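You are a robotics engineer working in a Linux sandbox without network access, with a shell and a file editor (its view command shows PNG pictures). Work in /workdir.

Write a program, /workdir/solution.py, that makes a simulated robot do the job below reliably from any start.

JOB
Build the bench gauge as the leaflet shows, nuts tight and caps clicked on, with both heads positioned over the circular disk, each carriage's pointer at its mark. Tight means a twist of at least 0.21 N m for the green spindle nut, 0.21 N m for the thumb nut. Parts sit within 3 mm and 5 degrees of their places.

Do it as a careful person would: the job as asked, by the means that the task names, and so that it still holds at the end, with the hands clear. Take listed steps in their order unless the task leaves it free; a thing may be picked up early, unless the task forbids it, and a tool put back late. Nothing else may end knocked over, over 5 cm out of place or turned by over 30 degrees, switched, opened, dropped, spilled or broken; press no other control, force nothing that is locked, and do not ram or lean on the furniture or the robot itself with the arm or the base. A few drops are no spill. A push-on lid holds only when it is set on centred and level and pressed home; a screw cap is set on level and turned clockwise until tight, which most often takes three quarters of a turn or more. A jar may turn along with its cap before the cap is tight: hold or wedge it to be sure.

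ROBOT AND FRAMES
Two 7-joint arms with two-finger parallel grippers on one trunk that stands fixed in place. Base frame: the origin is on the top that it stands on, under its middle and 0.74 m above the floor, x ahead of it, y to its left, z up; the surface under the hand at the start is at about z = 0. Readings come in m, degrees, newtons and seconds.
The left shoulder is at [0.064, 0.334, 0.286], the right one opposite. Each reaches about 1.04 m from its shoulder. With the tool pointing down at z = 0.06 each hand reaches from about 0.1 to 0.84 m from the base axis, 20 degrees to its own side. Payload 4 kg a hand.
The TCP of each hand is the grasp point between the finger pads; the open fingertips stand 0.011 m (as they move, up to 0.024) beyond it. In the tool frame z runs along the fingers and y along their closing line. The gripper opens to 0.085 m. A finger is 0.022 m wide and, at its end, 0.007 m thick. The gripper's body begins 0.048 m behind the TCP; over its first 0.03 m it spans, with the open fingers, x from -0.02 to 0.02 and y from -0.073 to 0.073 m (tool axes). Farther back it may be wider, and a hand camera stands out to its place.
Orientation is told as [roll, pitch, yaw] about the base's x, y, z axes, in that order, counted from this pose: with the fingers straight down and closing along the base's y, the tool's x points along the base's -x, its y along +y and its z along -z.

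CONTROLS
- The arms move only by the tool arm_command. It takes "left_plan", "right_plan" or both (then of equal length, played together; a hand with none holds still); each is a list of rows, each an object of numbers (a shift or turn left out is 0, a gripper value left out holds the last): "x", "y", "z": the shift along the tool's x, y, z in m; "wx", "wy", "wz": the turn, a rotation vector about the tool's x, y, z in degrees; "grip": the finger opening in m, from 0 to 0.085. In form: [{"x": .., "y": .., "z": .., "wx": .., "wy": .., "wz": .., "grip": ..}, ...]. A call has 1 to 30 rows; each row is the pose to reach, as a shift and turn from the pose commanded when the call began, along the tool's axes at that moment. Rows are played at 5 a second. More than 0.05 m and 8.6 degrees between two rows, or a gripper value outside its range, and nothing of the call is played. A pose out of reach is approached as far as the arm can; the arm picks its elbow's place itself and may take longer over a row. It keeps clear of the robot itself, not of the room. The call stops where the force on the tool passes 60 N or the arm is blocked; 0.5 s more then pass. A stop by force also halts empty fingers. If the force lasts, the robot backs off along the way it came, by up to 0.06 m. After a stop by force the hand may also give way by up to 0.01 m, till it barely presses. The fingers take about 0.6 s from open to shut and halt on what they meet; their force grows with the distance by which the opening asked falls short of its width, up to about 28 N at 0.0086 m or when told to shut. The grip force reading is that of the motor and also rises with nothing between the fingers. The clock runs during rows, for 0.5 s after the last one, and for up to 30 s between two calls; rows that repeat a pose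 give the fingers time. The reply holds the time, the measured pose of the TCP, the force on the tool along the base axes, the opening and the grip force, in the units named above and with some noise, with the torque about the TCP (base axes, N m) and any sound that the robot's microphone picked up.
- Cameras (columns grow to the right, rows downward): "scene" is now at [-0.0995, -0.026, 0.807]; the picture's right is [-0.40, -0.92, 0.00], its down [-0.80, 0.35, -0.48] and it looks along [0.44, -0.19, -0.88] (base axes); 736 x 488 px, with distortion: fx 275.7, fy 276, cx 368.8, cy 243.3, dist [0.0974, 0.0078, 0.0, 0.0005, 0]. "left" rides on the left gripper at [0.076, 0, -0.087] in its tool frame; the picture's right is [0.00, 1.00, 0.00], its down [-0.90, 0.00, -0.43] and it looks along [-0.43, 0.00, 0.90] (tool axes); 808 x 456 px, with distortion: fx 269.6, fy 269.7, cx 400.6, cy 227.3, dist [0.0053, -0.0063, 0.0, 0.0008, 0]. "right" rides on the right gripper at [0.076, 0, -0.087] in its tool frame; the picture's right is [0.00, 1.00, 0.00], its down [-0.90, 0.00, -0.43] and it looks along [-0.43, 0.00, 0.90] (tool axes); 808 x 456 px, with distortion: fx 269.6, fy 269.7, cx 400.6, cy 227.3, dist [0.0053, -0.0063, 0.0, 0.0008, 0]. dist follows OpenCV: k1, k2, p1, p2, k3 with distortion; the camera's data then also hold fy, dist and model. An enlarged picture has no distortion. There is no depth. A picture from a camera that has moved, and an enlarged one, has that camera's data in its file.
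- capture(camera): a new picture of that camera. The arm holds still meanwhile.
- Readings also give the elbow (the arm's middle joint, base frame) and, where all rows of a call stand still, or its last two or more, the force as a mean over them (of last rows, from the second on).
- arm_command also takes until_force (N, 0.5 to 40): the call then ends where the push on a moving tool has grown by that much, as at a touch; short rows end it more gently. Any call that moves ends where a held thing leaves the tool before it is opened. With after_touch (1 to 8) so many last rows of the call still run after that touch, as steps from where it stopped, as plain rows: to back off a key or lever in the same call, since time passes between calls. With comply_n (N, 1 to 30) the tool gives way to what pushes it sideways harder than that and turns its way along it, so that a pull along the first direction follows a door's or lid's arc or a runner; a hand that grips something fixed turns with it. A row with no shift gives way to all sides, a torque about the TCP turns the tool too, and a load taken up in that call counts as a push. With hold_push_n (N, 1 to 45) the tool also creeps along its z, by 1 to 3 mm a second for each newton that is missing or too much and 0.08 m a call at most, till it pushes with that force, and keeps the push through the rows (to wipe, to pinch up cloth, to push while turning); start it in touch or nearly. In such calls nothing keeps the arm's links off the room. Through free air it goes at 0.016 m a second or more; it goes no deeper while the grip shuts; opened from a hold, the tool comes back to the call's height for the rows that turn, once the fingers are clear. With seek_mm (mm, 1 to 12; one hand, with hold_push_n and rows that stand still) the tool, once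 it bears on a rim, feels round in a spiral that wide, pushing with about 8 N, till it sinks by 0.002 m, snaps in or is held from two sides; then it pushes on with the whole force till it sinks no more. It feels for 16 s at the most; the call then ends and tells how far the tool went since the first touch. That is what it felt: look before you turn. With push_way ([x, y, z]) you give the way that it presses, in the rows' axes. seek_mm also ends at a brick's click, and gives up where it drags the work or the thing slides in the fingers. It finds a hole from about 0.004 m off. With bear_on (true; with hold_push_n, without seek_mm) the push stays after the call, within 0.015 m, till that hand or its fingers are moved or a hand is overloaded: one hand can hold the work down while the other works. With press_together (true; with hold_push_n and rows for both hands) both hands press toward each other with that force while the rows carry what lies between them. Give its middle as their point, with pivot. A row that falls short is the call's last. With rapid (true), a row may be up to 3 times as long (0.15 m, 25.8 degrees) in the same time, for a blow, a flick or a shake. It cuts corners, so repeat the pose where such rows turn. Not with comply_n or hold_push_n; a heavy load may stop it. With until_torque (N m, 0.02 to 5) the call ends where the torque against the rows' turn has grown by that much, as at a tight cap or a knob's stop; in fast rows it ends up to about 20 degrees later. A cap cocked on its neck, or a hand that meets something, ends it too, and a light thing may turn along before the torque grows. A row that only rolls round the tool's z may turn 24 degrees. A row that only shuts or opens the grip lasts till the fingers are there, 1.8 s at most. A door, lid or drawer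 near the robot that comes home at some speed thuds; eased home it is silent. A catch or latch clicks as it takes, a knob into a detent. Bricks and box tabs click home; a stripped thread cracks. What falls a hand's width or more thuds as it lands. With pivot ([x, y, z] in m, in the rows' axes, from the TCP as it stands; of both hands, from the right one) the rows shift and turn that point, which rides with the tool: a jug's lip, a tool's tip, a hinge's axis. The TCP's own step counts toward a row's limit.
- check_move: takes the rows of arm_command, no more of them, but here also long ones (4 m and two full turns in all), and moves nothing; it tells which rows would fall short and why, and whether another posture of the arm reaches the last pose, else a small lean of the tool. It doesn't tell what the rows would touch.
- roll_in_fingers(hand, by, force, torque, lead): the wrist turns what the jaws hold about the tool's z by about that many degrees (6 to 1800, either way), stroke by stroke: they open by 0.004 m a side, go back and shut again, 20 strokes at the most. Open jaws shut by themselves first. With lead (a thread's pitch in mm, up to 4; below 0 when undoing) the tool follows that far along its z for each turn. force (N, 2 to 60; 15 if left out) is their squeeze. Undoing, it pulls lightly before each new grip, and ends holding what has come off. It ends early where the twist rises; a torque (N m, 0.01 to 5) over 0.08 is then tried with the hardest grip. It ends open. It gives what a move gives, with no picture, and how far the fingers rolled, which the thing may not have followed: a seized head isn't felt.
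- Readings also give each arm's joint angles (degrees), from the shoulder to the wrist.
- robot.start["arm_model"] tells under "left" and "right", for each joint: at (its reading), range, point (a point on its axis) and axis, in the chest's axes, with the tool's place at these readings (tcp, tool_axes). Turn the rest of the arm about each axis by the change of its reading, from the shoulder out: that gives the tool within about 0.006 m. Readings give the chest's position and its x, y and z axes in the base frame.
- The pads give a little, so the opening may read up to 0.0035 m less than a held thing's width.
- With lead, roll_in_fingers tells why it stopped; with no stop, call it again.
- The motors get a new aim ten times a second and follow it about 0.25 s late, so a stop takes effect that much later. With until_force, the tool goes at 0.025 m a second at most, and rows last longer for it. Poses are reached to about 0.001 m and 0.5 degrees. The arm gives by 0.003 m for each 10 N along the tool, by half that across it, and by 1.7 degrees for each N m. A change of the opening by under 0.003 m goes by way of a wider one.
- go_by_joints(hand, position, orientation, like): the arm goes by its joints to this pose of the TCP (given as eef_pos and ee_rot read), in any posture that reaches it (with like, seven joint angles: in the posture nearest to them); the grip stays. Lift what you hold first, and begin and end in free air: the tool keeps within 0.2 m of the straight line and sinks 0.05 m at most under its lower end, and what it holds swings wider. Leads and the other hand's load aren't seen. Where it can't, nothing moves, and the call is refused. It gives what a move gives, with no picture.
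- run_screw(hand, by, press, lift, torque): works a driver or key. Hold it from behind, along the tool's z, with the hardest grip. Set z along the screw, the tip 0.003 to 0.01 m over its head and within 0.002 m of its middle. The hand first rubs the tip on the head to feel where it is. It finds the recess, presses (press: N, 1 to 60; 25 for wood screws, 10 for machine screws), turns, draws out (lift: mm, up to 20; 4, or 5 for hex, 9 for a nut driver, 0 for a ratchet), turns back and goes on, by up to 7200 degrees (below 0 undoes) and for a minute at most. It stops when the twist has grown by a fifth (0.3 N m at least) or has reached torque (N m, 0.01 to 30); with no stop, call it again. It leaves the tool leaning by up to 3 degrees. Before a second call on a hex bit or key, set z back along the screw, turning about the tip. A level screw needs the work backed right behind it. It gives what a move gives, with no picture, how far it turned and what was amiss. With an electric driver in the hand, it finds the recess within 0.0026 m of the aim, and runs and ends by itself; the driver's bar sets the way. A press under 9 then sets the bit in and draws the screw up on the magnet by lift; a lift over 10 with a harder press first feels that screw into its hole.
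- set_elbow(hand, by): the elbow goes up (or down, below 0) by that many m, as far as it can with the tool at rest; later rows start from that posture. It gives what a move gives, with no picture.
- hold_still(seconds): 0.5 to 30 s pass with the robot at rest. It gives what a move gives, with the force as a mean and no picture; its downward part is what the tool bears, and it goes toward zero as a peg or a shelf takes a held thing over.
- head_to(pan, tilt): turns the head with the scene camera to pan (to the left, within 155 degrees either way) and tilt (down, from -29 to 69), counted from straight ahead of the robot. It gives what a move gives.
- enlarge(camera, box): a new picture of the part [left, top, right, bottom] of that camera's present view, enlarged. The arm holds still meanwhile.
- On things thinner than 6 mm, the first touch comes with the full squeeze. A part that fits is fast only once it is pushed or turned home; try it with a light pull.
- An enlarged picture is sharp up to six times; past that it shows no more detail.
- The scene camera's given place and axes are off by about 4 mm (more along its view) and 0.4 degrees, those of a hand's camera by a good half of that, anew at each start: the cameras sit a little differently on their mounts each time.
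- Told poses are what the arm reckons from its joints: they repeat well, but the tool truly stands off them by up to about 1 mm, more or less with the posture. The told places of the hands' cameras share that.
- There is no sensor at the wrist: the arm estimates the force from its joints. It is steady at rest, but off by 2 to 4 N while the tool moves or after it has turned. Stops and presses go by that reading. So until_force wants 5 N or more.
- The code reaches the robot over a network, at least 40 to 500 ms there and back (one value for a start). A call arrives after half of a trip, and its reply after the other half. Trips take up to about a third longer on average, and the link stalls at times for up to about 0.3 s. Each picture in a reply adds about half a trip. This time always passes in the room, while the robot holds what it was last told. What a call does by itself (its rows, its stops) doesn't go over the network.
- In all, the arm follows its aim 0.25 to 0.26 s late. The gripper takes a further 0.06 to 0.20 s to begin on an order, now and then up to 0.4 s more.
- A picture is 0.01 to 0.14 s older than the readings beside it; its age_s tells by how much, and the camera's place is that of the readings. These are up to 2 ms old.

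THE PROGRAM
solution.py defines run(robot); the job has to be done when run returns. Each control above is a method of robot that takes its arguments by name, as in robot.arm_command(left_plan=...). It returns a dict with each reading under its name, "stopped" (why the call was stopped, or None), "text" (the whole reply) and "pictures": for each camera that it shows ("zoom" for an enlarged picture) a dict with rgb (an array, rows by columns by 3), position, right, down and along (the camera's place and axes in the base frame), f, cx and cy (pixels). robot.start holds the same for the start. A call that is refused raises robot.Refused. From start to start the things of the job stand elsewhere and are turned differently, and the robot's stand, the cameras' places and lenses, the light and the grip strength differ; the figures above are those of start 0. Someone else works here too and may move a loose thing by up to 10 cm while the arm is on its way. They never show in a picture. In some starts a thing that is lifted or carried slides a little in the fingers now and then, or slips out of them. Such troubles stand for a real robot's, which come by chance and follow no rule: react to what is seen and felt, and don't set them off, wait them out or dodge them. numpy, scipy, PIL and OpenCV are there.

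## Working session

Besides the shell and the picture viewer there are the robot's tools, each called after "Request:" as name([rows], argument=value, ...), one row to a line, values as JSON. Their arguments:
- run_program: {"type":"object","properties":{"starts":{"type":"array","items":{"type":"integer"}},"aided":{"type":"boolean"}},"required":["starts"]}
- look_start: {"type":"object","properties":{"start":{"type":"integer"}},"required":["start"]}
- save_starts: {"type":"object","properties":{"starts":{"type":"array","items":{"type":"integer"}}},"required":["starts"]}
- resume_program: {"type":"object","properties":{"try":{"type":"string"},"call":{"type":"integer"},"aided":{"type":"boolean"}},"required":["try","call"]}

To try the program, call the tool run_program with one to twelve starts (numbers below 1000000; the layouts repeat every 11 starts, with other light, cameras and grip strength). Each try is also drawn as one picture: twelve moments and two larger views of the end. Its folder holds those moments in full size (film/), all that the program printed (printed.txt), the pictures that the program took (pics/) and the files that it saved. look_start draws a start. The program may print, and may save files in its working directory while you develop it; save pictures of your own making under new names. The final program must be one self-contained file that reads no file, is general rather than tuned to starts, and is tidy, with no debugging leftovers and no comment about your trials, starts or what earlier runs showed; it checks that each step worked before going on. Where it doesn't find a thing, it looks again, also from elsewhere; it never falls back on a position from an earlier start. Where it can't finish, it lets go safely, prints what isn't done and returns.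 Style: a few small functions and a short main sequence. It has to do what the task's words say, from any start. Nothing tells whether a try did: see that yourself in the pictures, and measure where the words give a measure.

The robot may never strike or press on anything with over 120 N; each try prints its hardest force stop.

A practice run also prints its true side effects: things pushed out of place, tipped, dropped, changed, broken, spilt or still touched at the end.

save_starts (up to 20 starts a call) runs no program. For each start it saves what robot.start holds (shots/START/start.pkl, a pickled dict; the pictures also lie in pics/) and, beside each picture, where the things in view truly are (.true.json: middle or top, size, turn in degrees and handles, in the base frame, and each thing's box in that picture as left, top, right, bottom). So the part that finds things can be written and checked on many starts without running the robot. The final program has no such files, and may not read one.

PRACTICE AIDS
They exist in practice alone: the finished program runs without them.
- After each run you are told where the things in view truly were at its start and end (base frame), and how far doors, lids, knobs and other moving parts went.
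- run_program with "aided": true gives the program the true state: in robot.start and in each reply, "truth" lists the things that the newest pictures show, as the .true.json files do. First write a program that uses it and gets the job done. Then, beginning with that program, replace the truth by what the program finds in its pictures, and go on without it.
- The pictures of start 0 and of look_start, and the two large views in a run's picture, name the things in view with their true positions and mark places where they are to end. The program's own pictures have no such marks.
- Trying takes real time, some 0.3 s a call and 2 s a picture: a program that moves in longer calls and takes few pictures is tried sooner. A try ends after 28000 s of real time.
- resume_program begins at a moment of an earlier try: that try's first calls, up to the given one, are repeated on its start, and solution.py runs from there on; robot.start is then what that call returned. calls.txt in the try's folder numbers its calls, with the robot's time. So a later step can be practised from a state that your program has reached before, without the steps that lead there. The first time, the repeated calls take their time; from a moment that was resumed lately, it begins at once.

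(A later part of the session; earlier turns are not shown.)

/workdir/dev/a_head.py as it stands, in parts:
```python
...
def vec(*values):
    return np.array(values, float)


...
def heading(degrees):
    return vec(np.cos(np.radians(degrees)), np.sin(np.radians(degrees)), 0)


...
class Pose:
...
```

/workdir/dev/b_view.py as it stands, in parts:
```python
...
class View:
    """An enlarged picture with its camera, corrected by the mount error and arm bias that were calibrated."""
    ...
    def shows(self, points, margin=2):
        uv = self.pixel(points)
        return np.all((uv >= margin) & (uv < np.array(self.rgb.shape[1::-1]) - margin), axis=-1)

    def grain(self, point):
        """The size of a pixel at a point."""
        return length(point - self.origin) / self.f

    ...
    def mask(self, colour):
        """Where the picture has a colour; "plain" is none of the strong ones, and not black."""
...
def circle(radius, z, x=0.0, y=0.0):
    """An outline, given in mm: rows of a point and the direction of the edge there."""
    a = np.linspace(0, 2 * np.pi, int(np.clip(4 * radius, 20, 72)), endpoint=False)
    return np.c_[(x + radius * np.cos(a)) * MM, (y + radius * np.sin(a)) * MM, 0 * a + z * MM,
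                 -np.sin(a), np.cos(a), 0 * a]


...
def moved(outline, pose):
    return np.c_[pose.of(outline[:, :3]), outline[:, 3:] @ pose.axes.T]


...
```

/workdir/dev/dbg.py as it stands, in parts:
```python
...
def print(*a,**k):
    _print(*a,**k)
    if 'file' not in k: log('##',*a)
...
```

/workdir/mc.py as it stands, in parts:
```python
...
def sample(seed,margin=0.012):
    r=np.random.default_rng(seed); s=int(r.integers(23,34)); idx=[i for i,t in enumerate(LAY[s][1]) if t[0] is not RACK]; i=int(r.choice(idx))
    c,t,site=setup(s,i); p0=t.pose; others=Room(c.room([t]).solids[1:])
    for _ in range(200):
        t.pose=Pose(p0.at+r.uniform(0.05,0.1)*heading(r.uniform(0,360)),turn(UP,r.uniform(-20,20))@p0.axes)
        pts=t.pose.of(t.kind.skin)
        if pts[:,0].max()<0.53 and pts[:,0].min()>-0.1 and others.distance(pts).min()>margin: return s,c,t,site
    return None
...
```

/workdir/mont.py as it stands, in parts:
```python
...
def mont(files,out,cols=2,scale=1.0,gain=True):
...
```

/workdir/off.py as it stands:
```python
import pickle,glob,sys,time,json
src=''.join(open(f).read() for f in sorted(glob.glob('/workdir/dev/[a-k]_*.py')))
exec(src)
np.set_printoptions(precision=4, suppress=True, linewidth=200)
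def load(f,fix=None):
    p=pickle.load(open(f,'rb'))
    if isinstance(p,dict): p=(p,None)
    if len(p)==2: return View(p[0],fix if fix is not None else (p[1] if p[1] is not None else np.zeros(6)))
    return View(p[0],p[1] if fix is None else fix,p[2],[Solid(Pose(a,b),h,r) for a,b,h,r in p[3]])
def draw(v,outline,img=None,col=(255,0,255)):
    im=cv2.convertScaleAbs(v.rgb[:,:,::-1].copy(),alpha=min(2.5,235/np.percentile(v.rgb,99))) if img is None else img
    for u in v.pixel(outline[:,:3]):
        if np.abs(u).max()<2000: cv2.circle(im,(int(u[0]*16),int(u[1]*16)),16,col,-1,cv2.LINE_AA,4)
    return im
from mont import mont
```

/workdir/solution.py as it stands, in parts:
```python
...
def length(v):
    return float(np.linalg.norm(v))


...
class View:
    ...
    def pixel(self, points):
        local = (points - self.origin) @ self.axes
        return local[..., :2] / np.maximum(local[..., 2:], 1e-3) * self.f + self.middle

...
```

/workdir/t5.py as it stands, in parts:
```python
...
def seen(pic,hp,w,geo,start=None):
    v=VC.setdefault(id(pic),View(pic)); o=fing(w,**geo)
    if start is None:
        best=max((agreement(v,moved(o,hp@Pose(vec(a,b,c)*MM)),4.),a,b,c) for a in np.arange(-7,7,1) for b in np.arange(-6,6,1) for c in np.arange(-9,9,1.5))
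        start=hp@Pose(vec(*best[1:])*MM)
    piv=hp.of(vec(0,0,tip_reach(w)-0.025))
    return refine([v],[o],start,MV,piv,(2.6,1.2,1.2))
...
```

Request:
run_program(starts=[57,58,59,60,61,62,63,64,65,66])

```text
start 57: the program ran to its end; ended at 2354 s after 1192 calls; force stops 0; side effects: none; picture: runs/036_start57/film.png
truly, at the start (base frame, m): brass spacer ring middle [0.486, -0.348, 0.005], turned 130.0 degrees; small turntable middle [0.41, -0.57, 0.014], turned 90.0 degrees; disk rest middle [0.31, -0.532, 0.009], turned 146.0 degrees; disk rest middle [0.152, -0.256, 0.009], turned 136.0 degrees; small circular disk middle [0.405, 0.017, 0.01], turned 67.0 degrees; clamp collar middle [0.46, -0.256, 0.005], turned -114.0 degrees; head bracket middle [0.118, -0.606, 0.006], turned 20.0 degrees; small arm head middle [0.103, 0.069, 0.055], turned 170.0 degrees; head bracket middle [0.352, -0.753, 0.006], turned -9.0 degrees; small sensor head middle [0.175, 0.169, 0.049], turned -20.0 degrees; green spindle nut middle [0.483, -0.189, 0.008], turned 63.0 degrees; thumb nut middle [0.281, 0.001, 0.008], turned 14.0 degrees; lamp cap middle [0.461, -0.428, 0.011], turned 62.0 degrees; thumb nut middle [0.371, 0.143, 0.008], turned -101.0 degrees; filter cap middle [0.417, -0.179, 0.011], turned -95.0 degrees; red carriage middle [0.248, -0.405, 0.148], slid to 0.0 (shut 0.0, open 0.105)
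truly, at the end (base frame, m): brass spacer ring middle [0.326, -0.271, 0.045], turned 146.0 degrees; small turntable middle [0.325, -0.27, 0.064], turned 92.0 degrees; disk rest middle [0.276, -0.271, 0.069], turned -167.0 degrees; disk rest middle [0.351, -0.312, 0.069], turned 139.0 degrees; small circular disk middle [0.325, -0.269, 0.088], turned 36.0 degrees; clamp collar middle [0.325, -0.269, 0.103], turned -116.0 degrees; head bracket middle [0.284, -0.312, 0.16], turned 90.0 degrees; small arm head middle [0.325, -0.311, 0.159], turned 80.0 degrees; head bracket middle [0.283, -0.229, 0.16], turned 90.0 degrees; small sensor head middle [0.325, -0.228, 0.153], turned -80.0 degrees; green spindle nut middle [0.325, -0.27, 0.115], turned 23.0 degrees; thumb nut middle [0.249, -0.312, 0.173], turned -58.0 degrees; lamp cap middle [0.325, -0.311, 0.217], turned 77.0 degrees; thumb nut middle [0.249, -0.229, 0.173], turned 32.0 degrees; filter cap middle [0.325, -0.228, 0.205], turned -80.0 degrees; red carriage middle [0.248, -0.312, 0.148], slid to 0.0929 (shut 0.0, open 0.105)
truly, parts that move: red carriage slides from 0 (shut) to 105 (open) mm: 0 at the start, 0 to 93.5 on the way, 92.9 at the end; blue carriage slides from 0 (shut) to 105 (open) mm: 0 at the start, 0 to 95.7 on the way, 93.8 at the end
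Next: spacer ring
Next: turntable
Next: disk rests
the left arm cannot come down there
the disk rest lies tipped over
there is no place to see the disk rest from
there is no place to see the disk rest from
there is no place to see the disk rest from
there is no place to see the disk rest from
there is no place to see the disk rest from
the disk rest lies tipped over
there is no place to see the disk rest from
there is no place to see the disk rest from
there is no place to see the disk rest from
there is no place to see the disk rest from
Next: disk
Next: clamp collar
Next: spindle nut
Next: carriages
Next: brackets
Next: thumb nuts
the right arm stopped: stopped in row 11 (right hand): the held thing left the tool; the commanded pose is now the measured one
the thumb nut lies tipped over
the thumb nut is not where it was
the thumb nut is not where it was
Next: heads
Next: caps
Next: last check of the pointers
The gauge is built.

start 58: the program ran to its end; ended at 1733 s after 814 calls; force stops 0; side effects: none; picture: runs/036_start58/film.png
truly, at the start (base frame, m): brass spacer ring middle [0.43, -0.449, 0.005], turned 11.0 degrees; small turntable middle [0.333, -0.614, 0.014], turned 13.0 degrees; disk rest middle [0.162, -0.638, 0.009], turned 100.0 degrees; disk rest middle [0.174, -0.68, 0.009], turned -133.0 degrees; disk rest middle [0.46, -0.155, 0.009], turned 162.0 degrees; small circular disk middle [0.431, 0.069, 0.01], turned -174.0 degrees; clamp collar middle [0.442, -0.536, 0.005], turned 69.0 degrees; head bracket middle [0.138, -0.385, 0.006], turned -180.0 degrees; small arm head middle [0.204, -0.003, 0.055], turned 152.0 degrees; head bracket middle [0.191, -0.533, 0.006], turned -17.0 degrees; small sensor head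 middle [0.146, 0.121, 0.06], turned 139.0 degrees; green spindle nut middle [0.495, -0.23, 0.008], turned -10.0 degrees; thumb nut middle [0.271, 0.087, 0.008], turned -129.0 degrees; lamp cap middle [0.463, -0.357, 0.011], turned 161.0 degrees; thumb nut middle [0.295, 0.23, 0.008], turned -141.0 degrees; filter cap middle [0.479, -0.056, 0.011], turned -169.0 degrees
truly, at the end (base frame, m): brass spacer ring middle [0.325, -0.219, 0.045], turned 40.0 degrees; small turntable middle [0.325, -0.22, 0.064], turned 89.0 degrees; disk rest middle [0.349, -0.262, 0.069], turned -103.0 degrees; disk rest middle [0.277, -0.219, 0.069], turned -153.0 degrees; small circular disk middle [0.325, -0.219, 0.088], turned 156.0 degrees; clamp collar middle [0.326, -0.22, 0.103], turned 114.0 degrees; head bracket middle [0.283, -0.261, 0.16], turned 90.0 degrees; small arm head middle [0.324, -0.26, 0.159], turned 77.0 degrees; head bracket middle [0.283, -0.179, 0.16], turned 90.0 degrees; small sensor head middle [0.325, -0.178, 0.153], turned 64.0 degrees; green spindle nut middle [0.325, -0.22, 0.115], turned -60.0 degrees; thumb nut middle [0.249, -0.261, 0.173], turned -166.0 degrees; lamp cap middle [0.324, -0.26, 0.217], turned 176.0 degrees; thumb nut middle [0.249, -0.179, 0.173], turned 152.0 degrees; filter cap middle [0.325, -0.178, 0.205], turned -169.0 degrees; red carriage middle [0.248, -0.261, 0.148], slid to 0.0939 (shut 0.0, open 0.105)
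truly, parts that move: red carriage slides from 0 (shut) to 105 (open) mm: 93.9 at the start, 93.9 to 93.9 on the way, 93.9 at the end
Next: spacer ring
Next: turntable
Next: disk rests
Next: disk
Next: clamp collar
Next: spindle nut
Next: carriages
Next: brackets
Next: thumb nuts
Next: heads
Next: caps
Next: last check of the pointers
The gauge is built.

start 59: the program ran to its end; ended at 1786 s after 789 calls; force stops 0; side effects: none; picture: runs/036_start59/film.png
truly, at the start (base frame, m): brass spacer ring middle [0.475, -0.363, 0.005], turned 89.0 degrees; small turntable middle [0.403, -0.489, 0.014], turned 23.0 degrees; disk rest middle [0.329, -0.601, 0.009], turned -158.0 degrees; disk rest middle [0.242, -0.51, 0.009], turned -74.0 degrees; small circular disk middle [0.421, 0.135, 0.01], turned 151.0 degrees; clamp collar middle [0.417, 0.0, 0.005], turned 0.0 degrees; head bracket middle [0.072, -0.166, 0.006], turned 60.0 degrees; small arm head middle [0.2, 0.004, 0.055], turned 176.0 degrees; head bracket middle [0.423, -0.679, 0.006], turned 119.0 degrees; small sensor head middle [0.124, 0.162, 0.049], turned 14.0 degrees; green spindle nut middle [0.499, -0.179, 0.008], turned 113.0 degrees; thumb nut middle [0.302, 0.008, 0.008], turned -81.0 degrees; lamp cap middle [0.448, -0.242, 0.011], turned 45.0 degrees; thumb nut middle [0.293, 0.121, 0.008], turned 126.0 degrees; filter cap middle [0.46, -0.126, 0.011], turned 46.0 degrees; red carriage middle [0.248, -0.355, 0.148], slid to 0.0 (shut 0.0, open 0.105)
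truly, at the end (base frame, m): brass spacer ring middle [0.326, -0.221, 0.045], turned 103.0 degrees; small turntable middle [0.325, -0.22, 0.064], turned 91.0 degrees; disk rest middle [0.35, -0.262, 0.069], turned -74.0 degrees; small circular disk middle [0.325, -0.219, 0.088], turned 120.0 degrees; clamp collar middle [0.325, -0.22, 0.103], turned -31.0 degrees; head bracket middle [0.283, -0.263, 0.16], turned 90.0 degrees; small arm head middle [0.325, -0.263, 0.159], turned 101.0 degrees; head bracket middle [0.283, -0.177, 0.16], turned 90.0 degrees; small sensor head middle [0.324, -0.177, 0.153], turned -106.0 degrees; green spindle nut middle [0.325, -0.22, 0.115], turned 55.0 degrees; thumb nut middle [0.249, -0.177, 0.173], turned -168.0 degrees; lamp cap middle [0.325, -0.263, 0.217], turned 45.0 degrees; thumb nut middle [0.249, -0.263, 0.173], turned 55.0 degrees; filter cap middle [0.324, -0.177, 0.205], turned 46.0 degrees; red carriage middle [0.248, -0.263, 0.148], slid to 0.0921 (shut 0.0, open 0.105); gauge leaflet middle [-0.039, -0.635, 0.133], turned 81.0 degrees
truly, parts that move: red carriage slides from 0 (shut) to 105 (open) mm: 0 at the start, 0 to 94.4 on the way, 92.1 at the end; blue carriage slides from 0 (shut) to 105 (open) mm: 0 at the start, 0 to 94.9 on the way, 92.5 at the end
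Next: spacer ring
Next: turntable
Next: disk rests
Next: disk
Next: clamp collar
Next: spindle nut
Next: carriages
Next: brackets
the fingers did not get the head bracket
Next: thumb nuts
Next: heads
Next: caps
Next: last check of the pointers
The gauge is built.

start 60: the program ran to its end; ended at 1706 s after 862 calls; force stops 0; side effects: none; picture: runs/036_start60/film.png
truly, at the start (base frame, m): brass spacer ring middle [0.439, -0.339, 0.005], turned -160.0 degrees; small turntable middle [0.409, -0.495, 0.014], turned -95.0 degrees; disk rest middle [0.344, -0.598, 0.009], turned -152.0 degrees; disk rest middle [0.083, -0.247, 0.009], turned -9.0 degrees; small circular disk middle [0.413, 0.12, 0.01], turned 84.0 degrees; clamp collar middle [0.433, -0.025, 0.005], turned 26.0 degrees; head bracket middle [0.114, -0.111, 0.006], turned -105.0 degrees; small arm head middle [0.225, 0.014, 0.055], turned -162.0 degrees; head bracket middle [0.224, -0.636, 0.006], turned 179.0 degrees; small sensor head middle [0.123, 0.112, 0.049], turned 30.0 degrees; green spindle nut middle [0.492, -0.212, 0.008], turned -7.0 degrees; thumb nut middle [0.314, 0.015, 0.008], turned -5.0 degrees; lamp cap middle [0.46, -0.272, 0.011], turned 155.0 degrees; thumb nut middle [0.3, 0.153, 0.008], turned 50.0 degrees; filter cap middle [0.482, -0.152, 0.011], turned 93.0 degrees; red carriage middle [0.248, -0.355, 0.148], slid to 0.0 (shut 0.0, open 0.105)
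truly, at the end (base frame, m): brass spacer ring middle [0.326, -0.22, 0.045], turned -151.0 degrees; small turntable middle [0.325, -0.22, 0.064], turned -30.0 degrees; disk rest middle [0.349, -0.262, 0.069], turned -96.0 degrees; disk rest middle [0.275, -0.22, 0.069], turned -105.0 degrees; small circular disk middle [0.325, -0.221, 0.088], turned 53.0 degrees; clamp collar middle [0.325, -0.22, 0.103], turned -5.0 degrees; head bracket middle [0.283, -0.261, 0.16], turned 90.0 degrees; small arm head middle [0.325, -0.261, 0.159], turned 138.0 degrees; head bracket middle [0.283, -0.178, 0.16], turned 90.0 degrees; small sensor head middle [0.325, -0.177, 0.153], turned 30.0 degrees; green spindle nut middle [0.325, -0.22, 0.115], turned -51.0 degrees; thumb nut middle [0.249, -0.178, 0.173], turned -62.0 degrees; lamp cap middle [0.325, -0.261, 0.217], turned 156.0 degrees; thumb nut middle [0.249, -0.261, 0.173], turned -20.0 degrees; filter cap middle [0.325, -0.177, 0.205], turned 93.0 degrees; red carriage middle [0.248, -0.261, 0.148], slid to 0.0937 (shut 0.0, open 0.105)
truly, parts that move: red carriage slides from 0 (shut) to 105 (open) mm: 0 at the start, 0 to 94.2 on the way, 93.7 at the end; blue carriage slides from 0 (shut) to 105 (open) mm: 0 at the start, 0 to 94.4 on the way, 92.6 at the end
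Next: spacer ring
Next: turntable
Next: disk rests
Next: disk
Next: clamp collar
Next: spindle nut
Next: carriages
Next: brackets
Next: thumb nuts
Next: heads
Next: caps
Next: last check of the pointers
The gauge is built.

start 61: the program ran to its end; ended at 1860 s after 838 calls; force stops 0; side effects: none; picture: runs/036_start61/film.png
truly, at the start (base frame, m): brass spacer ring middle [0.481, -0.347, 0.005], turned 4.0 degrees; small turntable middle [0.37, -0.581, 0.014], turned 51.0 degrees; disk rest middle [0.274, -0.707, 0.009], turned 174.0 degrees; disk rest middle [0.096, -0.241, 0.009], turned -19.0 degrees; small circular disk middle [0.442, 0.019, 0.01], turned 86.0 degrees; clamp collar middle [0.498, -0.458, 0.005], turned -98.0 degrees; head bracket middle [0.23, -0.518, 0.006], turned -178.0 degrees; small arm head middle [0.223, 0.079, 0.067], turned 177.0 degrees; head bracket middle [0.098, -0.142, 0.006], turned -27.0 degrees; small sensor head middle [0.188, 0.219, 0.049], turned -126.0 degrees; green spindle nut middle [0.467, -0.161, 0.008], turned 137.0 degrees; thumb nut middle [0.265, 0.021, 0.008], turned -104.0 degrees; lamp cap middle [0.48, -0.239, 0.011], turned -27.0 degrees; thumb nut middle [0.329, 0.183, 0.008], turned 111.0 degrees; filter cap middle [0.465, -0.09, 0.011], turned 97.0 degrees; red carriage middle [0.248, -0.355, 0.148], slid to 0.0 (shut 0.0, open 0.105)
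truly, at the end (base frame, m): brass spacer ring middle [0.326, -0.221, 0.045], turned 19.0 degrees; small turntable middle [0.325, -0.22, 0.064], turned 91.0 degrees; disk rest middle [0.35, -0.262, 0.069], turned -120.0 degrees; small circular disk middle [0.325, -0.22, 0.088], turned 70.0 degrees; clamp collar middle [0.325, -0.221, 0.103], turned -69.0 degrees; head bracket middle [0.283, -0.178, 0.16], turned 89.0 degrees; small arm head middle [0.324, -0.264, 0.159], turned 102.0 degrees; head bracket middle [0.283, -0.263, 0.16], turned 90.0 degrees; small sensor head middle [0.325, -0.178, 0.153], turned 173.0 degrees; green spindle nut middle [0.325, -0.22, 0.115], turned 70.0 degrees; thumb nut middle [0.249, -0.263, 0.173], turned -102.0 degrees; lamp cap middle [0.324, -0.264, 0.217], turned -57.0 degrees; thumb nut middle [0.249, -0.178, 0.173], turned 37.0 degrees; filter cap middle [0.325, -0.178, 0.205], turned 96.0 degrees; gauge leaflet middle [0.028, -0.681, 0.133], turned 94.0 degrees; red carriage middle [0.248, -0.263, 0.148], slid to 0.0918 (shut 0.0, open 0.105)
truly, parts that move: red carriage slides from 0 (shut) to 105 (open) mm: 0 at the start, 0 to 94.9 on the way, 91.8 at the end; blue carriage slides from 0 (shut) to 105 (open) mm: 0 at the start, 0 to 93.2 on the way, 92.7 at the end
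Next: spacer ring
Next: turntable
the fingers did not get the turntable
Next: disk rests
Next: disk
Next: clamp collar
Next: spindle nut
Next: carriages
Next: brackets
Next: thumb nuts
Next: heads
Next: caps
Next: last check of the pointers
The gauge is built.

start 62: the program ran to its end; ended at 1483 s after 787 calls; force stops 0; side effects: none; picture: runs/036_start62/film.png
truly, at the start (base frame, m): brass spacer ring middle [0.476, -0.328, 0.005], turned 91.0 degrees; small turntable middle [0.395, -0.594, 0.014], turned 42.0 degrees; disk rest middle [0.302, -0.478, 0.009], turned -96.0 degrees; disk rest middle [0.149, -0.649, 0.009], turned 18.0 degrees; disk rest middle [0.263, -0.476, 0.009], turned 13.0 degrees; small circular disk middle [0.382, 0.075, 0.01], turned -55.0 degrees; clamp collar middle [0.439, -0.473, 0.005], turned -10.0 degrees; head bracket middle [0.004, -0.22, 0.006], turned -85.0 degrees; small arm head middle [0.113, 0.133, 0.055], turned 67.0 degrees; head bracket middle [0.186, -0.564, 0.006], turned -86.0 degrees; small sensor head middle [0.104, 0.191, 0.049], turned -7.0 degrees; green spindle nut middle [0.467, -0.149, 0.008], turned -46.0 degrees; thumb nut middle [0.25, 0.024, 0.008], turned -139.0 degrees; lamp cap middle [0.447, -0.414, 0.011], turned 64.0 degrees; thumb nut middle [0.234, 0.19, 0.008], turned -159.0 degrees; filter cap middle [0.435, -0.089, 0.011], turned 150.0 degrees
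truly, at the end (base frame, m): brass spacer ring middle [0.326, -0.221, 0.045], turned 107.0 degrees; small turntable middle [0.326, -0.22, 0.064], turned 90.0 degrees; disk rest middle [0.35, -0.262, 0.069], turned -2.0 degrees; small circular disk middle [0.326, -0.22, 0.088], turned -86.0 degrees; clamp collar middle [0.325, -0.22, 0.103], turned 45.0 degrees; head bracket middle [0.283, -0.263, 0.16], turned 90.0 degrees; small arm head middle [0.325, -0.262, 0.159], turned -7.0 degrees; head bracket middle [0.283, -0.178, 0.16], turned 90.0 degrees; small sensor head middle [0.325, -0.178, 0.153], turned -37.0 degrees; green spindle nut middle [0.325, -0.22, 0.115], turned -113.0 degrees; thumb nut middle [0.249, -0.178, 0.173], turned 87.0 degrees; lamp cap middle [0.325, -0.262, 0.217], turned 94.0 degrees; thumb nut middle [0.249, -0.263, 0.173], turned 126.0 degrees; filter cap middle [0.325, -0.178, 0.205], turned 151.0 degrees; red carriage middle [0.248, -0.263, 0.148], slid to 0.0923 (shut 0.0, open 0.105); gauge leaflet middle [-0.017, -0.65, 0.133], turned 90.0 degrees
truly, parts that move: red carriage slides from 0 (shut) to 105 (open) mm: 92.3 at the start, 92.3 to 92.3 on the way, 92.3 at the end
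Next: spacer ring
Next: turntable
Next: disk rests
Next: disk
Next: clamp collar
the fingers did not get the clamp collar
Next: spindle nut
Next: carriages
Next: brackets
Next: thumb nuts
Next: heads
Next: caps
Next: last check of the pointers
The gauge is built.

start 63: the program ran to its end; ended at 1641 s after 750 calls; force stops 0; side effects: none; picture: runs/036_start63/film.png
truly, at the start (base frame, m): brass spacer ring middle [0.246, -0.486, 0.005], turned 6.0 degrees; small turntable middle [0.392, -0.506, 0.014], turned 96.0 degrees; disk rest middle [0.222, -0.693, 0.009], turned -95.0 degrees; disk rest middle [0.37, -0.68, 0.009], turned 68.0 degrees; small circular disk middle [0.365, 0.069, 0.01], turned 107.0 degrees; clamp collar middle [0.453, -0.151, 0.005], turned 135.0 degrees; head bracket middle [0.203, -0.591, 0.006], turned 74.0 degrees; small arm head middle [0.114, 0.017, 0.055], turned -100.0 degrees; head bracket middle [0.131, -0.166, 0.006], turned -6.0 degrees; small sensor head middle [0.112, 0.157, 0.049], turned -112.0 degrees; green spindle nut middle [0.45, -0.25, 0.008], turned -162.0 degrees; thumb nut middle [0.152, -0.042, 0.008], turned -175.0 degrees; lamp cap middle [0.439, -0.304, 0.011], turned -137.0 degrees; thumb nut middle [0.253, 0.129, 0.008], turned 125.0 degrees; filter cap middle [0.457, -0.078, 0.011], turned -155.0 degrees; red carriage middle [0.248, -0.355, 0.148], slid to 0.0 (shut 0.0, open 0.105)
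truly, at the end (base frame, m): brass spacer ring middle [0.326, -0.22, 0.045], turned 66.0 degrees; small turntable middle [0.326, -0.22, 0.064], turned 90.0 degrees; disk rest middle [0.35, -0.263, 0.069], turned -80.0 degrees; disk rest middle [0.277, -0.22, 0.069], turned 113.0 degrees; small circular disk middle [0.326, -0.22, 0.088], turned 76.0 degrees; clamp collar middle [0.325, -0.219, 0.103], turned 119.0 degrees; head bracket middle [0.284, -0.179, 0.16], turned 90.0 degrees; small arm head middle [0.325, -0.261, 0.159], turned -160.0 degrees; head bracket middle [0.283, -0.261, 0.16], turned 90.0 degrees; small sensor head middle [0.326, -0.179, 0.153], turned -142.0 degrees; green spindle nut middle [0.325, -0.22, 0.115], turned 166.0 degrees; thumb nut middle [0.249, -0.261, 0.173], turned -152.0 degrees; lamp cap middle [0.325, -0.261, 0.217], turned -122.0 degrees; thumb nut middle [0.249, -0.179, 0.173], turned 119.0 degrees; filter cap middle [0.326, -0.179, 0.205], turned -156.0 degrees; red carriage middle [0.248, -0.261, 0.148], slid to 0.094 (shut 0.0, open 0.105)
truly, parts that move: red carriage slides from 0 (shut) to 105 (open) mm: 0 at the start, 0 to 94.3 on the way, 94 at the end; blue carriage slides from 0 (shut) to 105 (open) mm: 0 at the start, 0 to 94.4 on the way, 94.3 at the end
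Next: spacer ring
Next: turntable
Next: disk rests
Next: disk
Next: clamp collar
Next: spindle nut
Next: carriages
Next: brackets
Next: thumb nuts
Next: heads
Next: caps
Next: last check of the pointers
The gauge is built.

start 64: the program ran to its end; ended at 1648 s after 821 calls; force stops 0; side effects: none; picture: runs/036_start64/film.png
truly, at the start (base frame, m): brass spacer ring middle [0.472, -0.313, 0.005], turned 79.0 degrees; small turntable middle [0.41, -0.613, 0.014], turned 51.0 degrees; disk rest middle [0.25, -0.627, 0.009], turned -34.0 degrees; disk rest middle [0.186, -0.639, 0.009], turned -150.0 degrees; disk rest middle [0.145, -0.262, 0.009], turned -124.0 degrees; small circular disk middle [0.429, 0.064, 0.01], turned -105.0 degrees; clamp collar middle [0.49, -0.248, 0.005], turned 77.0 degrees; head bracket middle [0.281, -0.51, 0.006], turned -173.0 degrees; small arm head middle [0.144, 0.062, 0.066], turned 142.0 degrees; head bracket middle [0.196, -0.527, 0.006], turned -180.0 degrees; small sensor head middle [0.22, 0.187, 0.049], turned 176.0 degrees; green spindle nut middle [0.44, -0.076, 0.008], turned 71.0 degrees; thumb nut middle [0.321, 0.051, 0.008], turned -79.0 degrees; lamp cap middle [0.372, -0.482, 0.011], turned -32.0 degrees; thumb nut middle [0.269, 0.068, 0.008], turned -82.0 degrees; filter cap middle [0.492, -0.181, 0.011], turned 148.0 degrees
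truly, at the end (base frame, m): brass spacer ring middle [0.325, -0.221, 0.045], turned 75.0 degrees; small turntable middle [0.325, -0.22, 0.064], turned 90.0 degrees; disk rest middle [0.277, -0.22, 0.069], turned 27.0 degrees; disk rest middle [0.35, -0.262, 0.069], turned -120.0 degrees; small circular disk middle [0.325, -0.22, 0.088], turned -136.0 degrees; clamp collar middle [0.325, -0.22, 0.103], turned 91.0 degrees; head bracket middle [0.283, -0.179, 0.16], turned 90.0 degrees; small arm head middle [0.325, -0.264, 0.159], turned 68.0 degrees; head bracket middle [0.283, -0.263, 0.16], turned 90.0 degrees; small sensor head middle [0.325, -0.178, 0.153], turned 116.0 degrees; green spindle nut middle [0.325, -0.22, 0.115], turned 10.0 degrees; thumb nut middle [0.249, -0.179, 0.173], turned -117.0 degrees; lamp cap middle [0.325, -0.264, 0.217], turned 14.0 degrees; thumb nut middle [0.249, -0.264, 0.173], turned -122.0 degrees; filter cap middle [0.325, -0.178, 0.205], turned 162.0 degrees; gauge leaflet middle [0.009, -0.628, 0.133], turned 84.0 degrees
Next: spacer ring
Next: turntable
Next: disk rests
Next: disk
Next: clamp collar
Next: spindle nut
Next: carriages
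Next: brackets
Next: thumb nuts
Next: heads
Next: caps
Next: last check of the pointers
The gauge is built.

start 65: the program ran to its end; ended at 1588 s after 805 calls; force stops 0; side effects: none; picture: runs/036_start65/film.png
truly, at the start (base frame, m): brass spacer ring middle [0.458, -0.305, 0.005], turned 90.0 degrees; small turntable middle [0.425, -0.564, 0.014], turned -151.0 degrees; disk rest middle [0.24, -0.553, 0.009], turned -49.0 degrees; disk rest middle [0.503, -0.42, 0.009], turned 94.0 degrees; disk rest middle [0.246, -0.501, 0.009], turned 149.0 degrees; small circular disk middle [0.407, 0.097, 0.01], turned -48.0 degrees; clamp collar middle [0.478, -0.23, 0.005], turned 67.0 degrees; head bracket middle [0.284, -0.665, 0.006], turned -24.0 degrees; small arm head middle [0.13, 0.125, 0.055], turned 9.0 degrees; head bracket middle [0.169, -0.528, 0.006], turned -176.0 degrees; small sensor head middle [0.201, 0.239, 0.049], turned -49.0 degrees; green spindle nut middle [0.461, -0.11, 0.008], turned -148.0 degrees; thumb nut middle [0.146, -0.127, 0.008], turned 68.0 degrees; lamp cap middle [0.349, -0.447, 0.011], turned -63.0 degrees; thumb nut middle [0.275, 0.172, 0.008], turned 91.0 degrees; filter cap middle [0.473, -0.054, 0.011], turned 101.0 degrees
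truly, at the end (base frame, m): brass spacer ring middle [0.325, -0.221, 0.045], turned 105.0 degrees; small turntable middle [0.325, -0.22, 0.064], turned -150.0 degrees; disk rest middle [0.276, -0.22, 0.069], turned 109.0 degrees; disk rest middle [0.349, -0.262, 0.069], turned 148.0 degrees; small circular disk middle [0.325, -0.219, 0.088], turned -79.0 degrees; clamp collar middle [0.326, -0.22, 0.103], turned 66.0 degrees; head bracket middle [0.283, -0.178, 0.16], turned 90.0 degrees; small arm head middle [0.325, -0.261, 0.159], turned -9.0 degrees; head bracket middle [0.283, -0.262, 0.16], turned 90.0 degrees; small sensor head middle [0.325, -0.178, 0.153], turned -110.0 degrees; green spindle nut middle [0.325, -0.22, 0.115], turned 147.0 degrees; thumb nut middle [0.249, -0.262, 0.173], turned 124.0 degrees; lamp cap middle [0.325, -0.261, 0.217], turned 12.0 degrees; thumb nut middle [0.249, -0.178, 0.173], turned 22.0 degrees; filter cap middle [0.325, -0.178, 0.205], turned 101.0 degrees; red carriage middle [0.248, -0.262, 0.148], slid to 0.0932 (shut 0.0, open 0.105)
truly, parts that move: red carriage slides from 0 (shut) to 105 (open) mm: 93.2 at the start, 93.2 to 93.2 on the way, 93.2 at the end
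Next: spacer ring
Next: turntable
Next: disk rests
Next: disk
Next: clamp collar
Next: spindle nut
Next: carriages
Next: brackets
Next: thumb nuts
Next: heads
Next: caps
Next: last check of the pointers
The gauge is built.

start 66: the program ran to its end; ended at 1427 s after 770 calls; force stops 0; side effects: none; picture: runs/036_start66/film.png
truly, at the start (base frame, m): brass spacer ring middle [0.482, -0.212, 0.005], turned 149.0 degrees; small turntable middle [0.433, -0.516, 0.014], turned -126.0 degrees; disk rest middle [0.25, -0.442, 0.009], turned 99.0 degrees; disk rest middle [0.502, -0.307, 0.009], turned -5.0 degrees; disk rest middle [0.276, -0.391, 0.009], turned 25.0 degrees; small circular disk middle [0.389, 0.133, 0.01], turned 87.0 degrees; clamp collar middle [0.482, -0.028, 0.005], turned -81.0 degrees; small arm head middle [0.228, 0.144, 0.055], turned -18.0 degrees; head bracket middle [0.253, -0.649, 0.006], turned 51.0 degrees; small sensor head middle [0.212, 0.248, 0.049], turned 138.0 degrees; green spindle nut middle [0.463, -0.134, 0.008], turned -65.0 degrees; thumb nut middle [0.286, 0.134, 0.008], turned 56.0 degrees; lamp cap middle [0.454, -0.286, 0.011], turned -76.0 degrees; thumb nut middle [0.453, 0.233, 0.008], turned -12.0 degrees; filter cap middle [0.446, -0.081, 0.011], turned -32.0 degrees; blue carriage middle [0.248, -0.035, 0.148], slid to 0.0 (shut 0.0, open 0.105)
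truly, at the end (base frame, m): brass spacer ring middle [0.324, -0.17, 0.045], turned 165.0 degrees; small turntable middle [0.325, -0.17, 0.064], turned -30.0 degrees; disk rest middle [0.276, -0.17, 0.069], turned -20.0 degrees; disk rest middle [0.35, -0.212, 0.069], turned 24.0 degrees; small circular disk middle [0.326, -0.17, 0.088], turned 55.0 degrees; clamp collar middle [0.325, -0.169, 0.103], turned -83.0 degrees; head bracket middle [0.283, -0.213, 0.16], turned 90.0 degrees; small arm head middle [0.325, -0.212, 0.159], turned -3.0 degrees; head bracket middle [0.283, -0.13, 0.16], turned 90.0 degrees; small sensor head middle [0.325, -0.129, 0.153], turned 78.0 degrees; green spindle nut middle [0.325, -0.17, 0.115], turned -147.0 degrees; thumb nut middle [0.249, -0.213, 0.173], turned 18.0 degrees; lamp cap middle [0.325, -0.212, 0.217], turned -46.0 degrees; thumb nut middle [0.249, -0.13, 0.173], turned -31.0 degrees; filter cap middle [0.325, -0.129, 0.205], turned -31.0 degrees; gauge leaflet middle [-0.049, -0.634, 0.133], turned 92.0 degrees
truly, parts that move: blue carriage slides from 0 (shut) to 105 (open) mm: 0 at the start, 0 to 95.6 on the way, 94.9 at the end; red carriage slides from 0 (shut) to 105 (open) mm: 0 at the start, 0 to 92 on the way, 92 at the end
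Next: spacer ring
Next: turntable
Next: disk rests
the fingers did not get the disk rest
Next: disk
Next: clamp collar
Next: spindle nut
Next: carriages
Next: brackets
Next: thumb nuts
Next: heads
Next: caps
Next: last check of the pointers
The gauge is built.
```

```bash
cd /workdir; cmp solution.py old/final_036.py && echo same; ls runs/036_start57; ls runs/036_start57/pics | head -5; ls runs/036_start57/pics | wc -l; ls runs/036_start57/film; head -3 runs/036_start57/calls.txt; ls runs/036_start57/pics/*.json | head -2 | xargs -n1 head -c 600; cat mont.py
```

```text
same
calls.txt
film
film.png
pics
printed.txt
solution.py
000_left.json
000_left.png
000_right.json
000_right.png
000_scene.json
332
00_0s.png
01_48s.png
02_149s.png
03_244s.png
04_342s.png
05_566s.png
06_791s.png
07_1147s.png
08_1346s.png
09_1659s.png
10_1940s.png
11_2354s.png
1 7.8 s go_by_joints
2 11.9 s go_by_joints
3 11.9 s check_move
{"position": [0.3778, -0.0769, 0.4729], "right": [-0.0006, 1.0, 0.0021], "down": [0.9021, -0.0004, 0.4317], "along": [0.4317, 0.0022, -0.9021], "f": 269.6, "cx": 400.6, "cy": 227.3, "fy": 269.7, "dist": [0.0053, -0.0063, 0.0, 0.0008, 0], "model": "radial", "age_s": 0.098}{"position": [0.2852, -0.4659, 0.4391], "right": [-0.0021, 1.0, 0.0035], "down": [0.903, 0.0004, 0.4298], "along": [0.4298, 0.0041, -0.9029], "f": 269.6, "cx": 400.6, "cy": 227.3, "fy": 269.7, "dist": [0.0053, -0.0063, 0.0, 0.0008, 0], "model": "radial", "age_s": 0.101}import sys,cv2,numpy as np
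def mont(files,out,cols=2,scale=1.0,gain=True):
    ims=[]
    for f in files:
        im=cv2.imread(f) if isinstance(f,str) else f
        if gain: im=cv2.convertScaleAbs(im,alpha=min(2.2,235/max(1,np.percentile(im,99))))
        c=np.zeros((456,808,3),np.uint8); 
        if im.shape[0]>456 or im.shape[1]>808:
            s=min(456/im.shape[0],808/im.shape[1]); im=cv2.resize(im,None,fx=s,fy=s,interpolation=cv2.INTER_AREA)
        c[:im.shape[0],:im.shape[1]]=im[:456,:808]
        if scale!=1: c=cv2.resize(c,None,fx=scale,fy=scale,interpolation=cv2.INTER_AREA)
        if isinstance(f,str): cv2.putText(c,f.split('/')[-1][:-4],(3,14),0,0.5,(0,255,255),1)
        ims.append(c)
    while len(ims)%cols: ims.append(ims[0]*0)
    cv2.imwrite(out,np.vstack([np.hstack(ims[i:i+cols]) for i in range(0,len(ims),cols)]))
if __name__=='__main__':
    mont(sys.argv[3:],'view/m.png',int(sys.argv[1]),float(sys.argv[2]))
```

View /workdir/runs/036_start57/film.png

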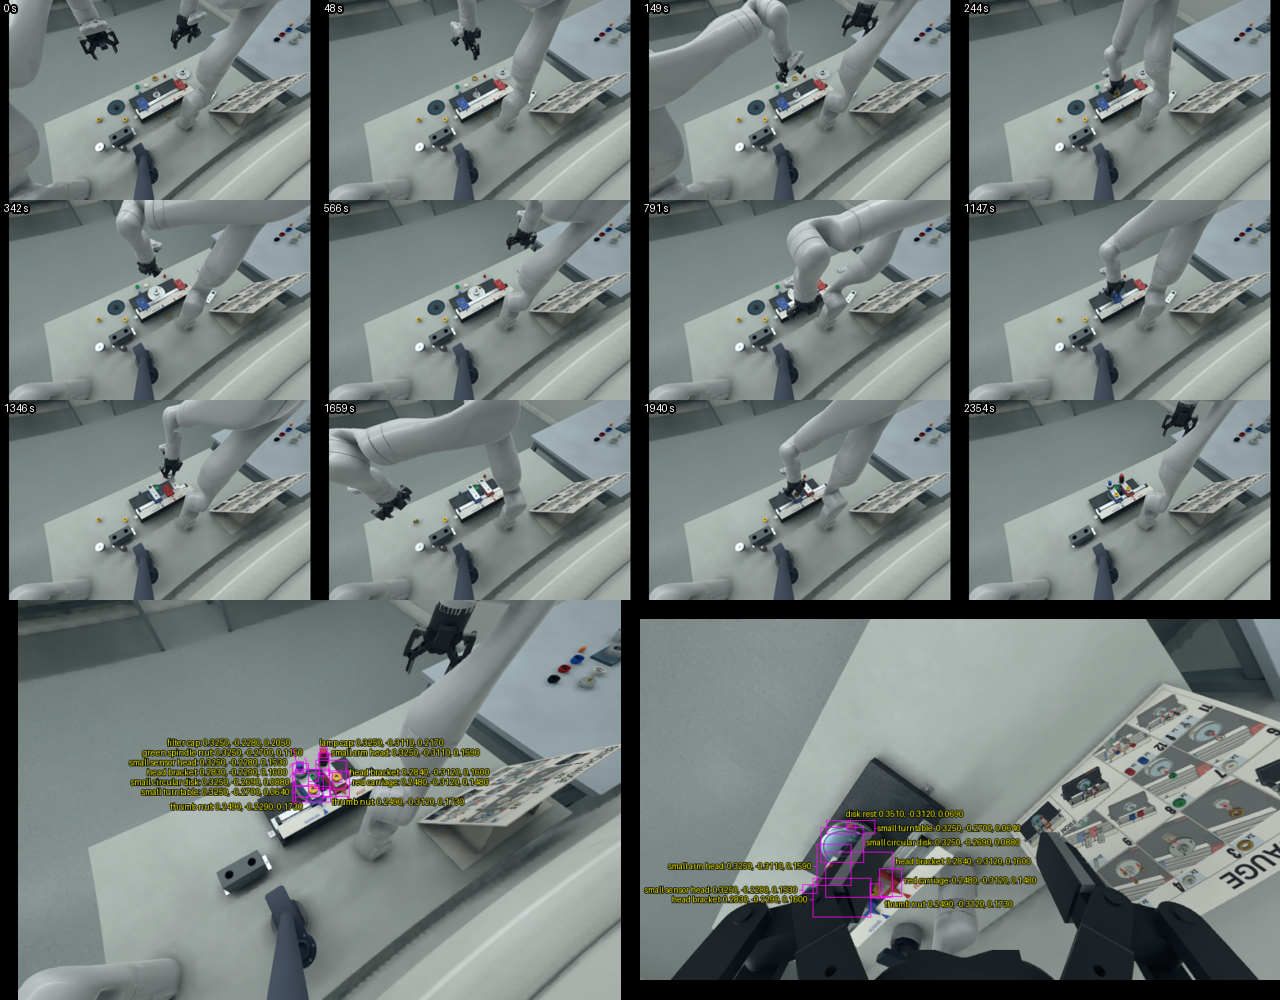

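```bash
cd /workdir; cat > chk.py <<'EOF'
exec(open('off.py').read())
ims=[]
for s in range(57,67):
    yc={57:-.27,66:-.17}.get(s,-.22); pins=np.array([vec(.325,yc,.078)+.0485*heading(a) for a in (60,180,300)])
    ring=np.array([[.005*np.cos(a),.005*np.sin(a),0] for a in np.arange(0,6.28,.5)])
    pick=None
    for f in sorted(glob.glob(f'runs/036_start{s}/pics/*zoom*.json'))[20:110]:
        p=json.load(open(f)); p['rgb']=np.zeros((456,808,3),np.uint8); v=View(p)
        if not v.shows(pins,5).any() or v.grain(pins[0])>4.5e-4: continue
        p['rgb']=cv2.imread(f[:-4]+'png')[:,:,::-1].copy(); v=View(p)
        y=[float(v.sample(v.mask('yellow'),q+ring).mean()) for q in pins]
        # the last picture that shows a rest on the last pin, with as many of the others as possible
        key=(sum(k>.5 for k in y),y[1]>.5,f)
        if pick is None or key>pick[0]: pick=(key,f,y,v)
        for k in range(3):
            if y[k]>.5: globals().setdefault('seen',{}).setdefault(s,{})[k]=f[-12:-5]
    print(s,pick[1][-14:],np.round(pick[2],1),seen[s],flush=True)
    im=draw(pick[3],np.vstack([moved(circle(8,0),Pose(q)) for q in pins])); cv2.putText(im,str(s),(5,40),0,1.4,(0,0,255),3); ims.append(im)
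mont(ims,'view/m.png',3,0.6,gain=False)
EOF
timeout 240 python chk.py
```

```text
57 /451_zoom.json [1.  0.6 0.5] {2: '30_zoom', 1: '51_zoom', 0: '66_zoom'}
58 /236_zoom.json [0. 1. 1.] {1: '36_zoom', 2: '36_zoom', 0: '66_zoom'}
59 /226_zoom.json [0.  0.9 0.6] {1: '26_zoom', 2: '26_zoom', 0: '55_zoom'}
60 /264_zoom.json [0.  0.8 0.8] {1: '64_zoom', 2: '67_zoom', 0: '75_zoom'}
61 /250_zoom.json [0. 1. 1.] {2: '50_zoom', 1: '50_zoom', 0: '10_zoom'}
62 /237_zoom.json [0.  0.8 0.7] {1: '37_zoom', 2: '37_zoom', 0: '63_zoom'}
63 /245_zoom.json [0.6 0.8 0.7] {1: '45_zoom', 2: '45_zoom', 0: '53_zoom'}
64 /184_zoom.json [0. 1. 0.] {1: '84_zoom', 2: '26_zoom', 0: '20_zoom'}
65 /233_zoom.json [0. 1. 1.] {2: '33_zoom', 1: '33_zoom', 0: '61_zoom'}
66 /246_zoom.json [0.  1.  0.8] {1: '46_zoom', 2: '46_zoom', 0: '71_zoom'}
```

View /workdir/view/m.png

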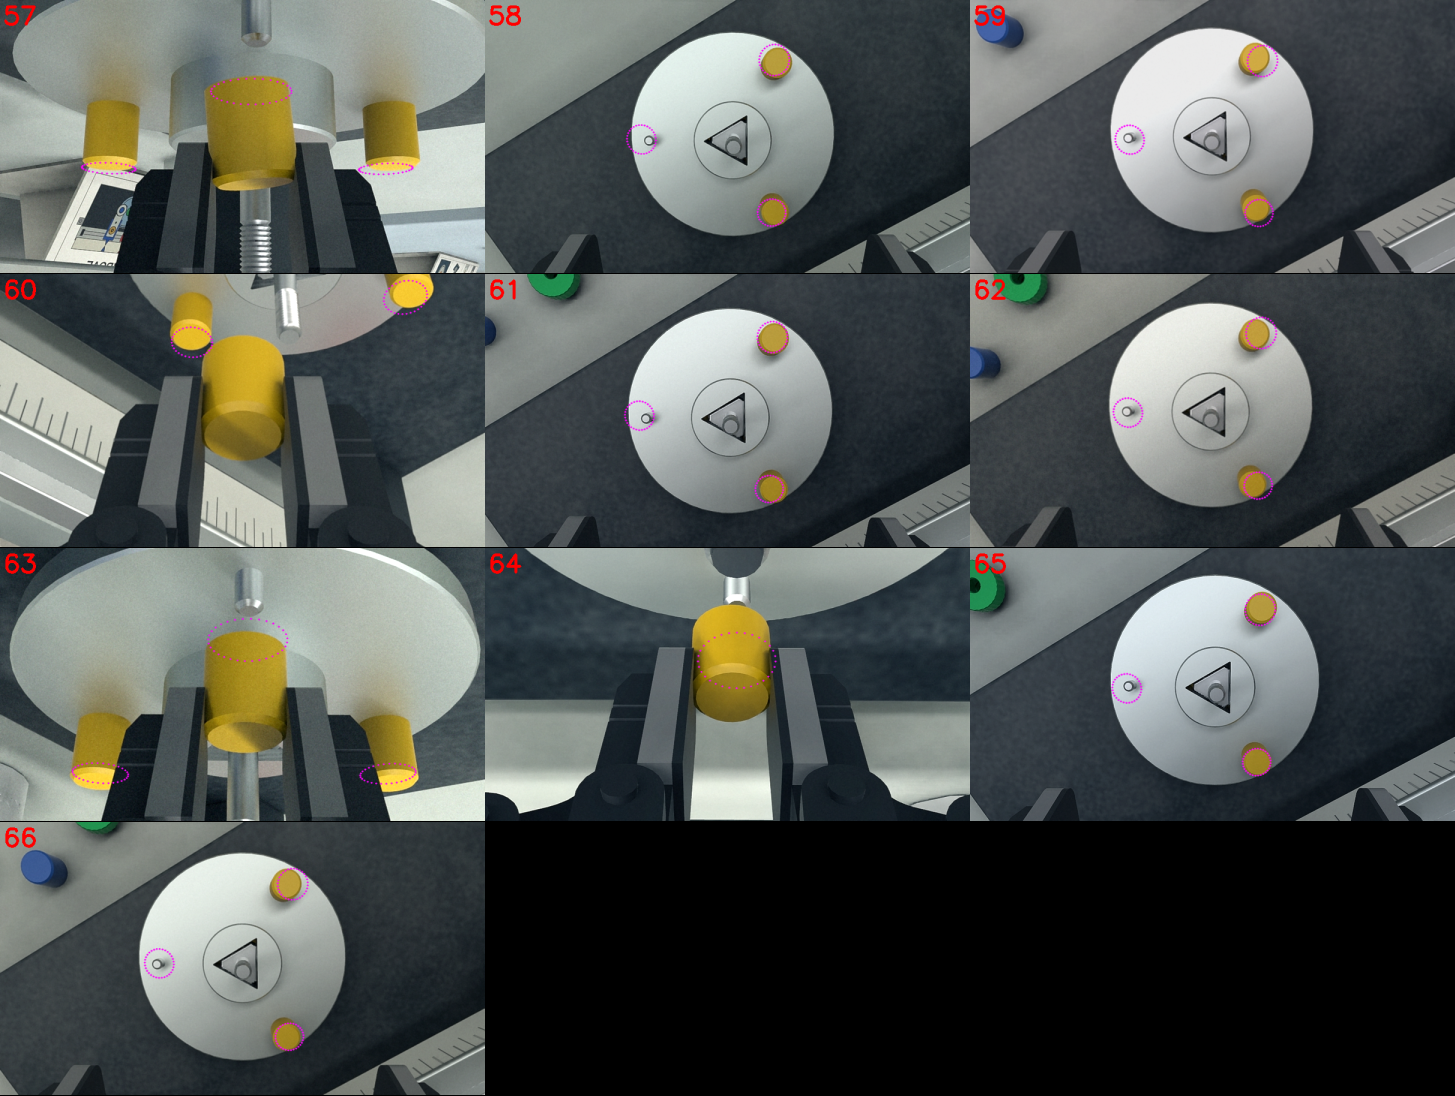

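```bash
cd /workdir; cat > chk2.py <<'EOF'
exec(open('off.py').read())
ims=[]
for s in range(57,67):
    yc={57:-.27,66:-.17}.get(s,-.22); q=vec(.325,yc,.072)+.0485*heading(60)
    ring=np.array([[.004*np.cos(a),.004*np.sin(a),0] for a in np.arange(0,6.28,.5)]); pick=None
    for f in sorted(glob.glob(f'runs/036_start{s}/pics/*zoom*.json'))[20:110]:
        p=json.load(open(f)); p['rgb']=np.zeros((456,808,3),np.uint8); v=View(p)
        if not v.shows(q,60) or v.grain(q)>2.4e-4 or length(v.pixel(q)-(404,228))>90 or not .15<length(v.origin-q)<.24: continue
        p['rgb']=cv2.imread(f[:-4]+'png')[:,:,::-1].copy(); v=View(p)
        if v.sample(v.mask('yellow'),q+ring).mean()>.5: pick=(f,v)
    print(s,pick and pick[0][-14:],flush=True)
    if pick:
        im=draw(pick[1],np.zeros((0,6))); cv2.putText(im,str(s),(5,40),0,1.4,(0,0,255),3); ims.append(im)
mont(ims,'view/m.png',4,0.45,gain=False)
EOF
timeout 240 python chk2.py; grep -n "#" solution.py | grep -iE "start [0-9]|trial|debug|earlier|TODO" ; grep -nE "open\(|pickle|truth" solution.py
```

```text
57 /466_zoom.json
58 /266_zoom.json
59 /255_zoom.json
60 /275_zoom.json
61 /310_zoom.json
62 /263_zoom.json
63 /253_zoom.json
64 /320_zoom.json
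65 /261_zoom.json
66 /271_zoom.json
```

View /workdir/view/m.png

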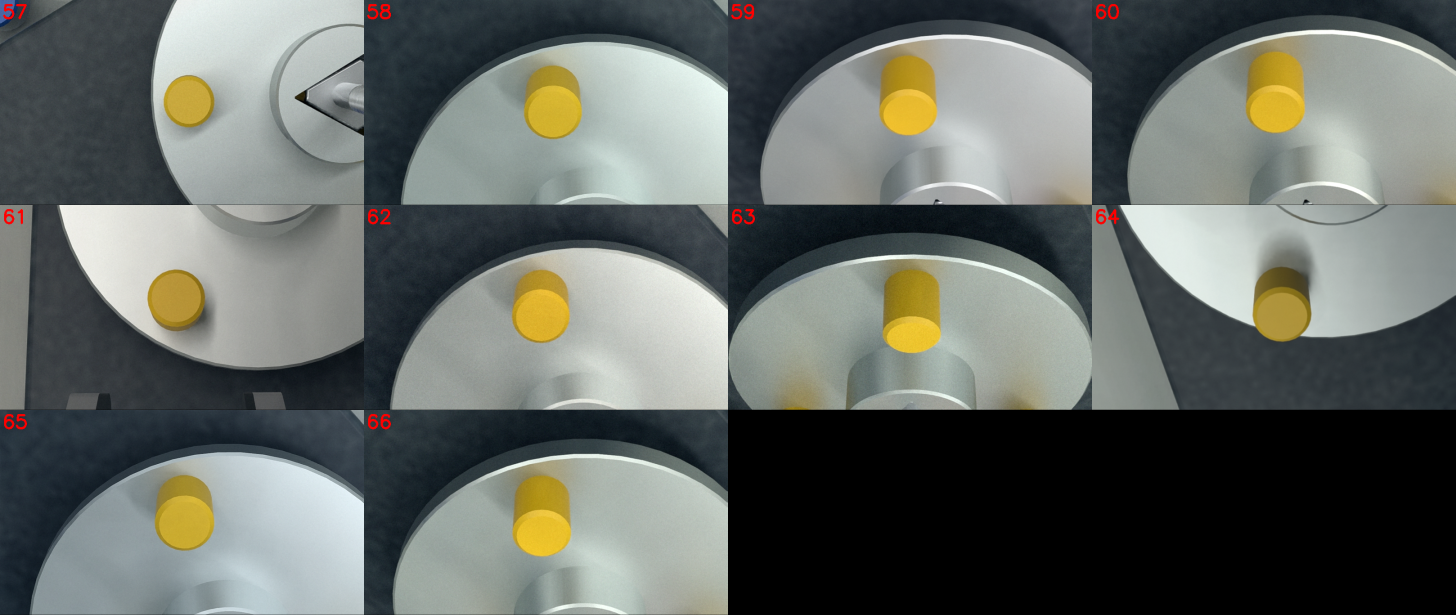

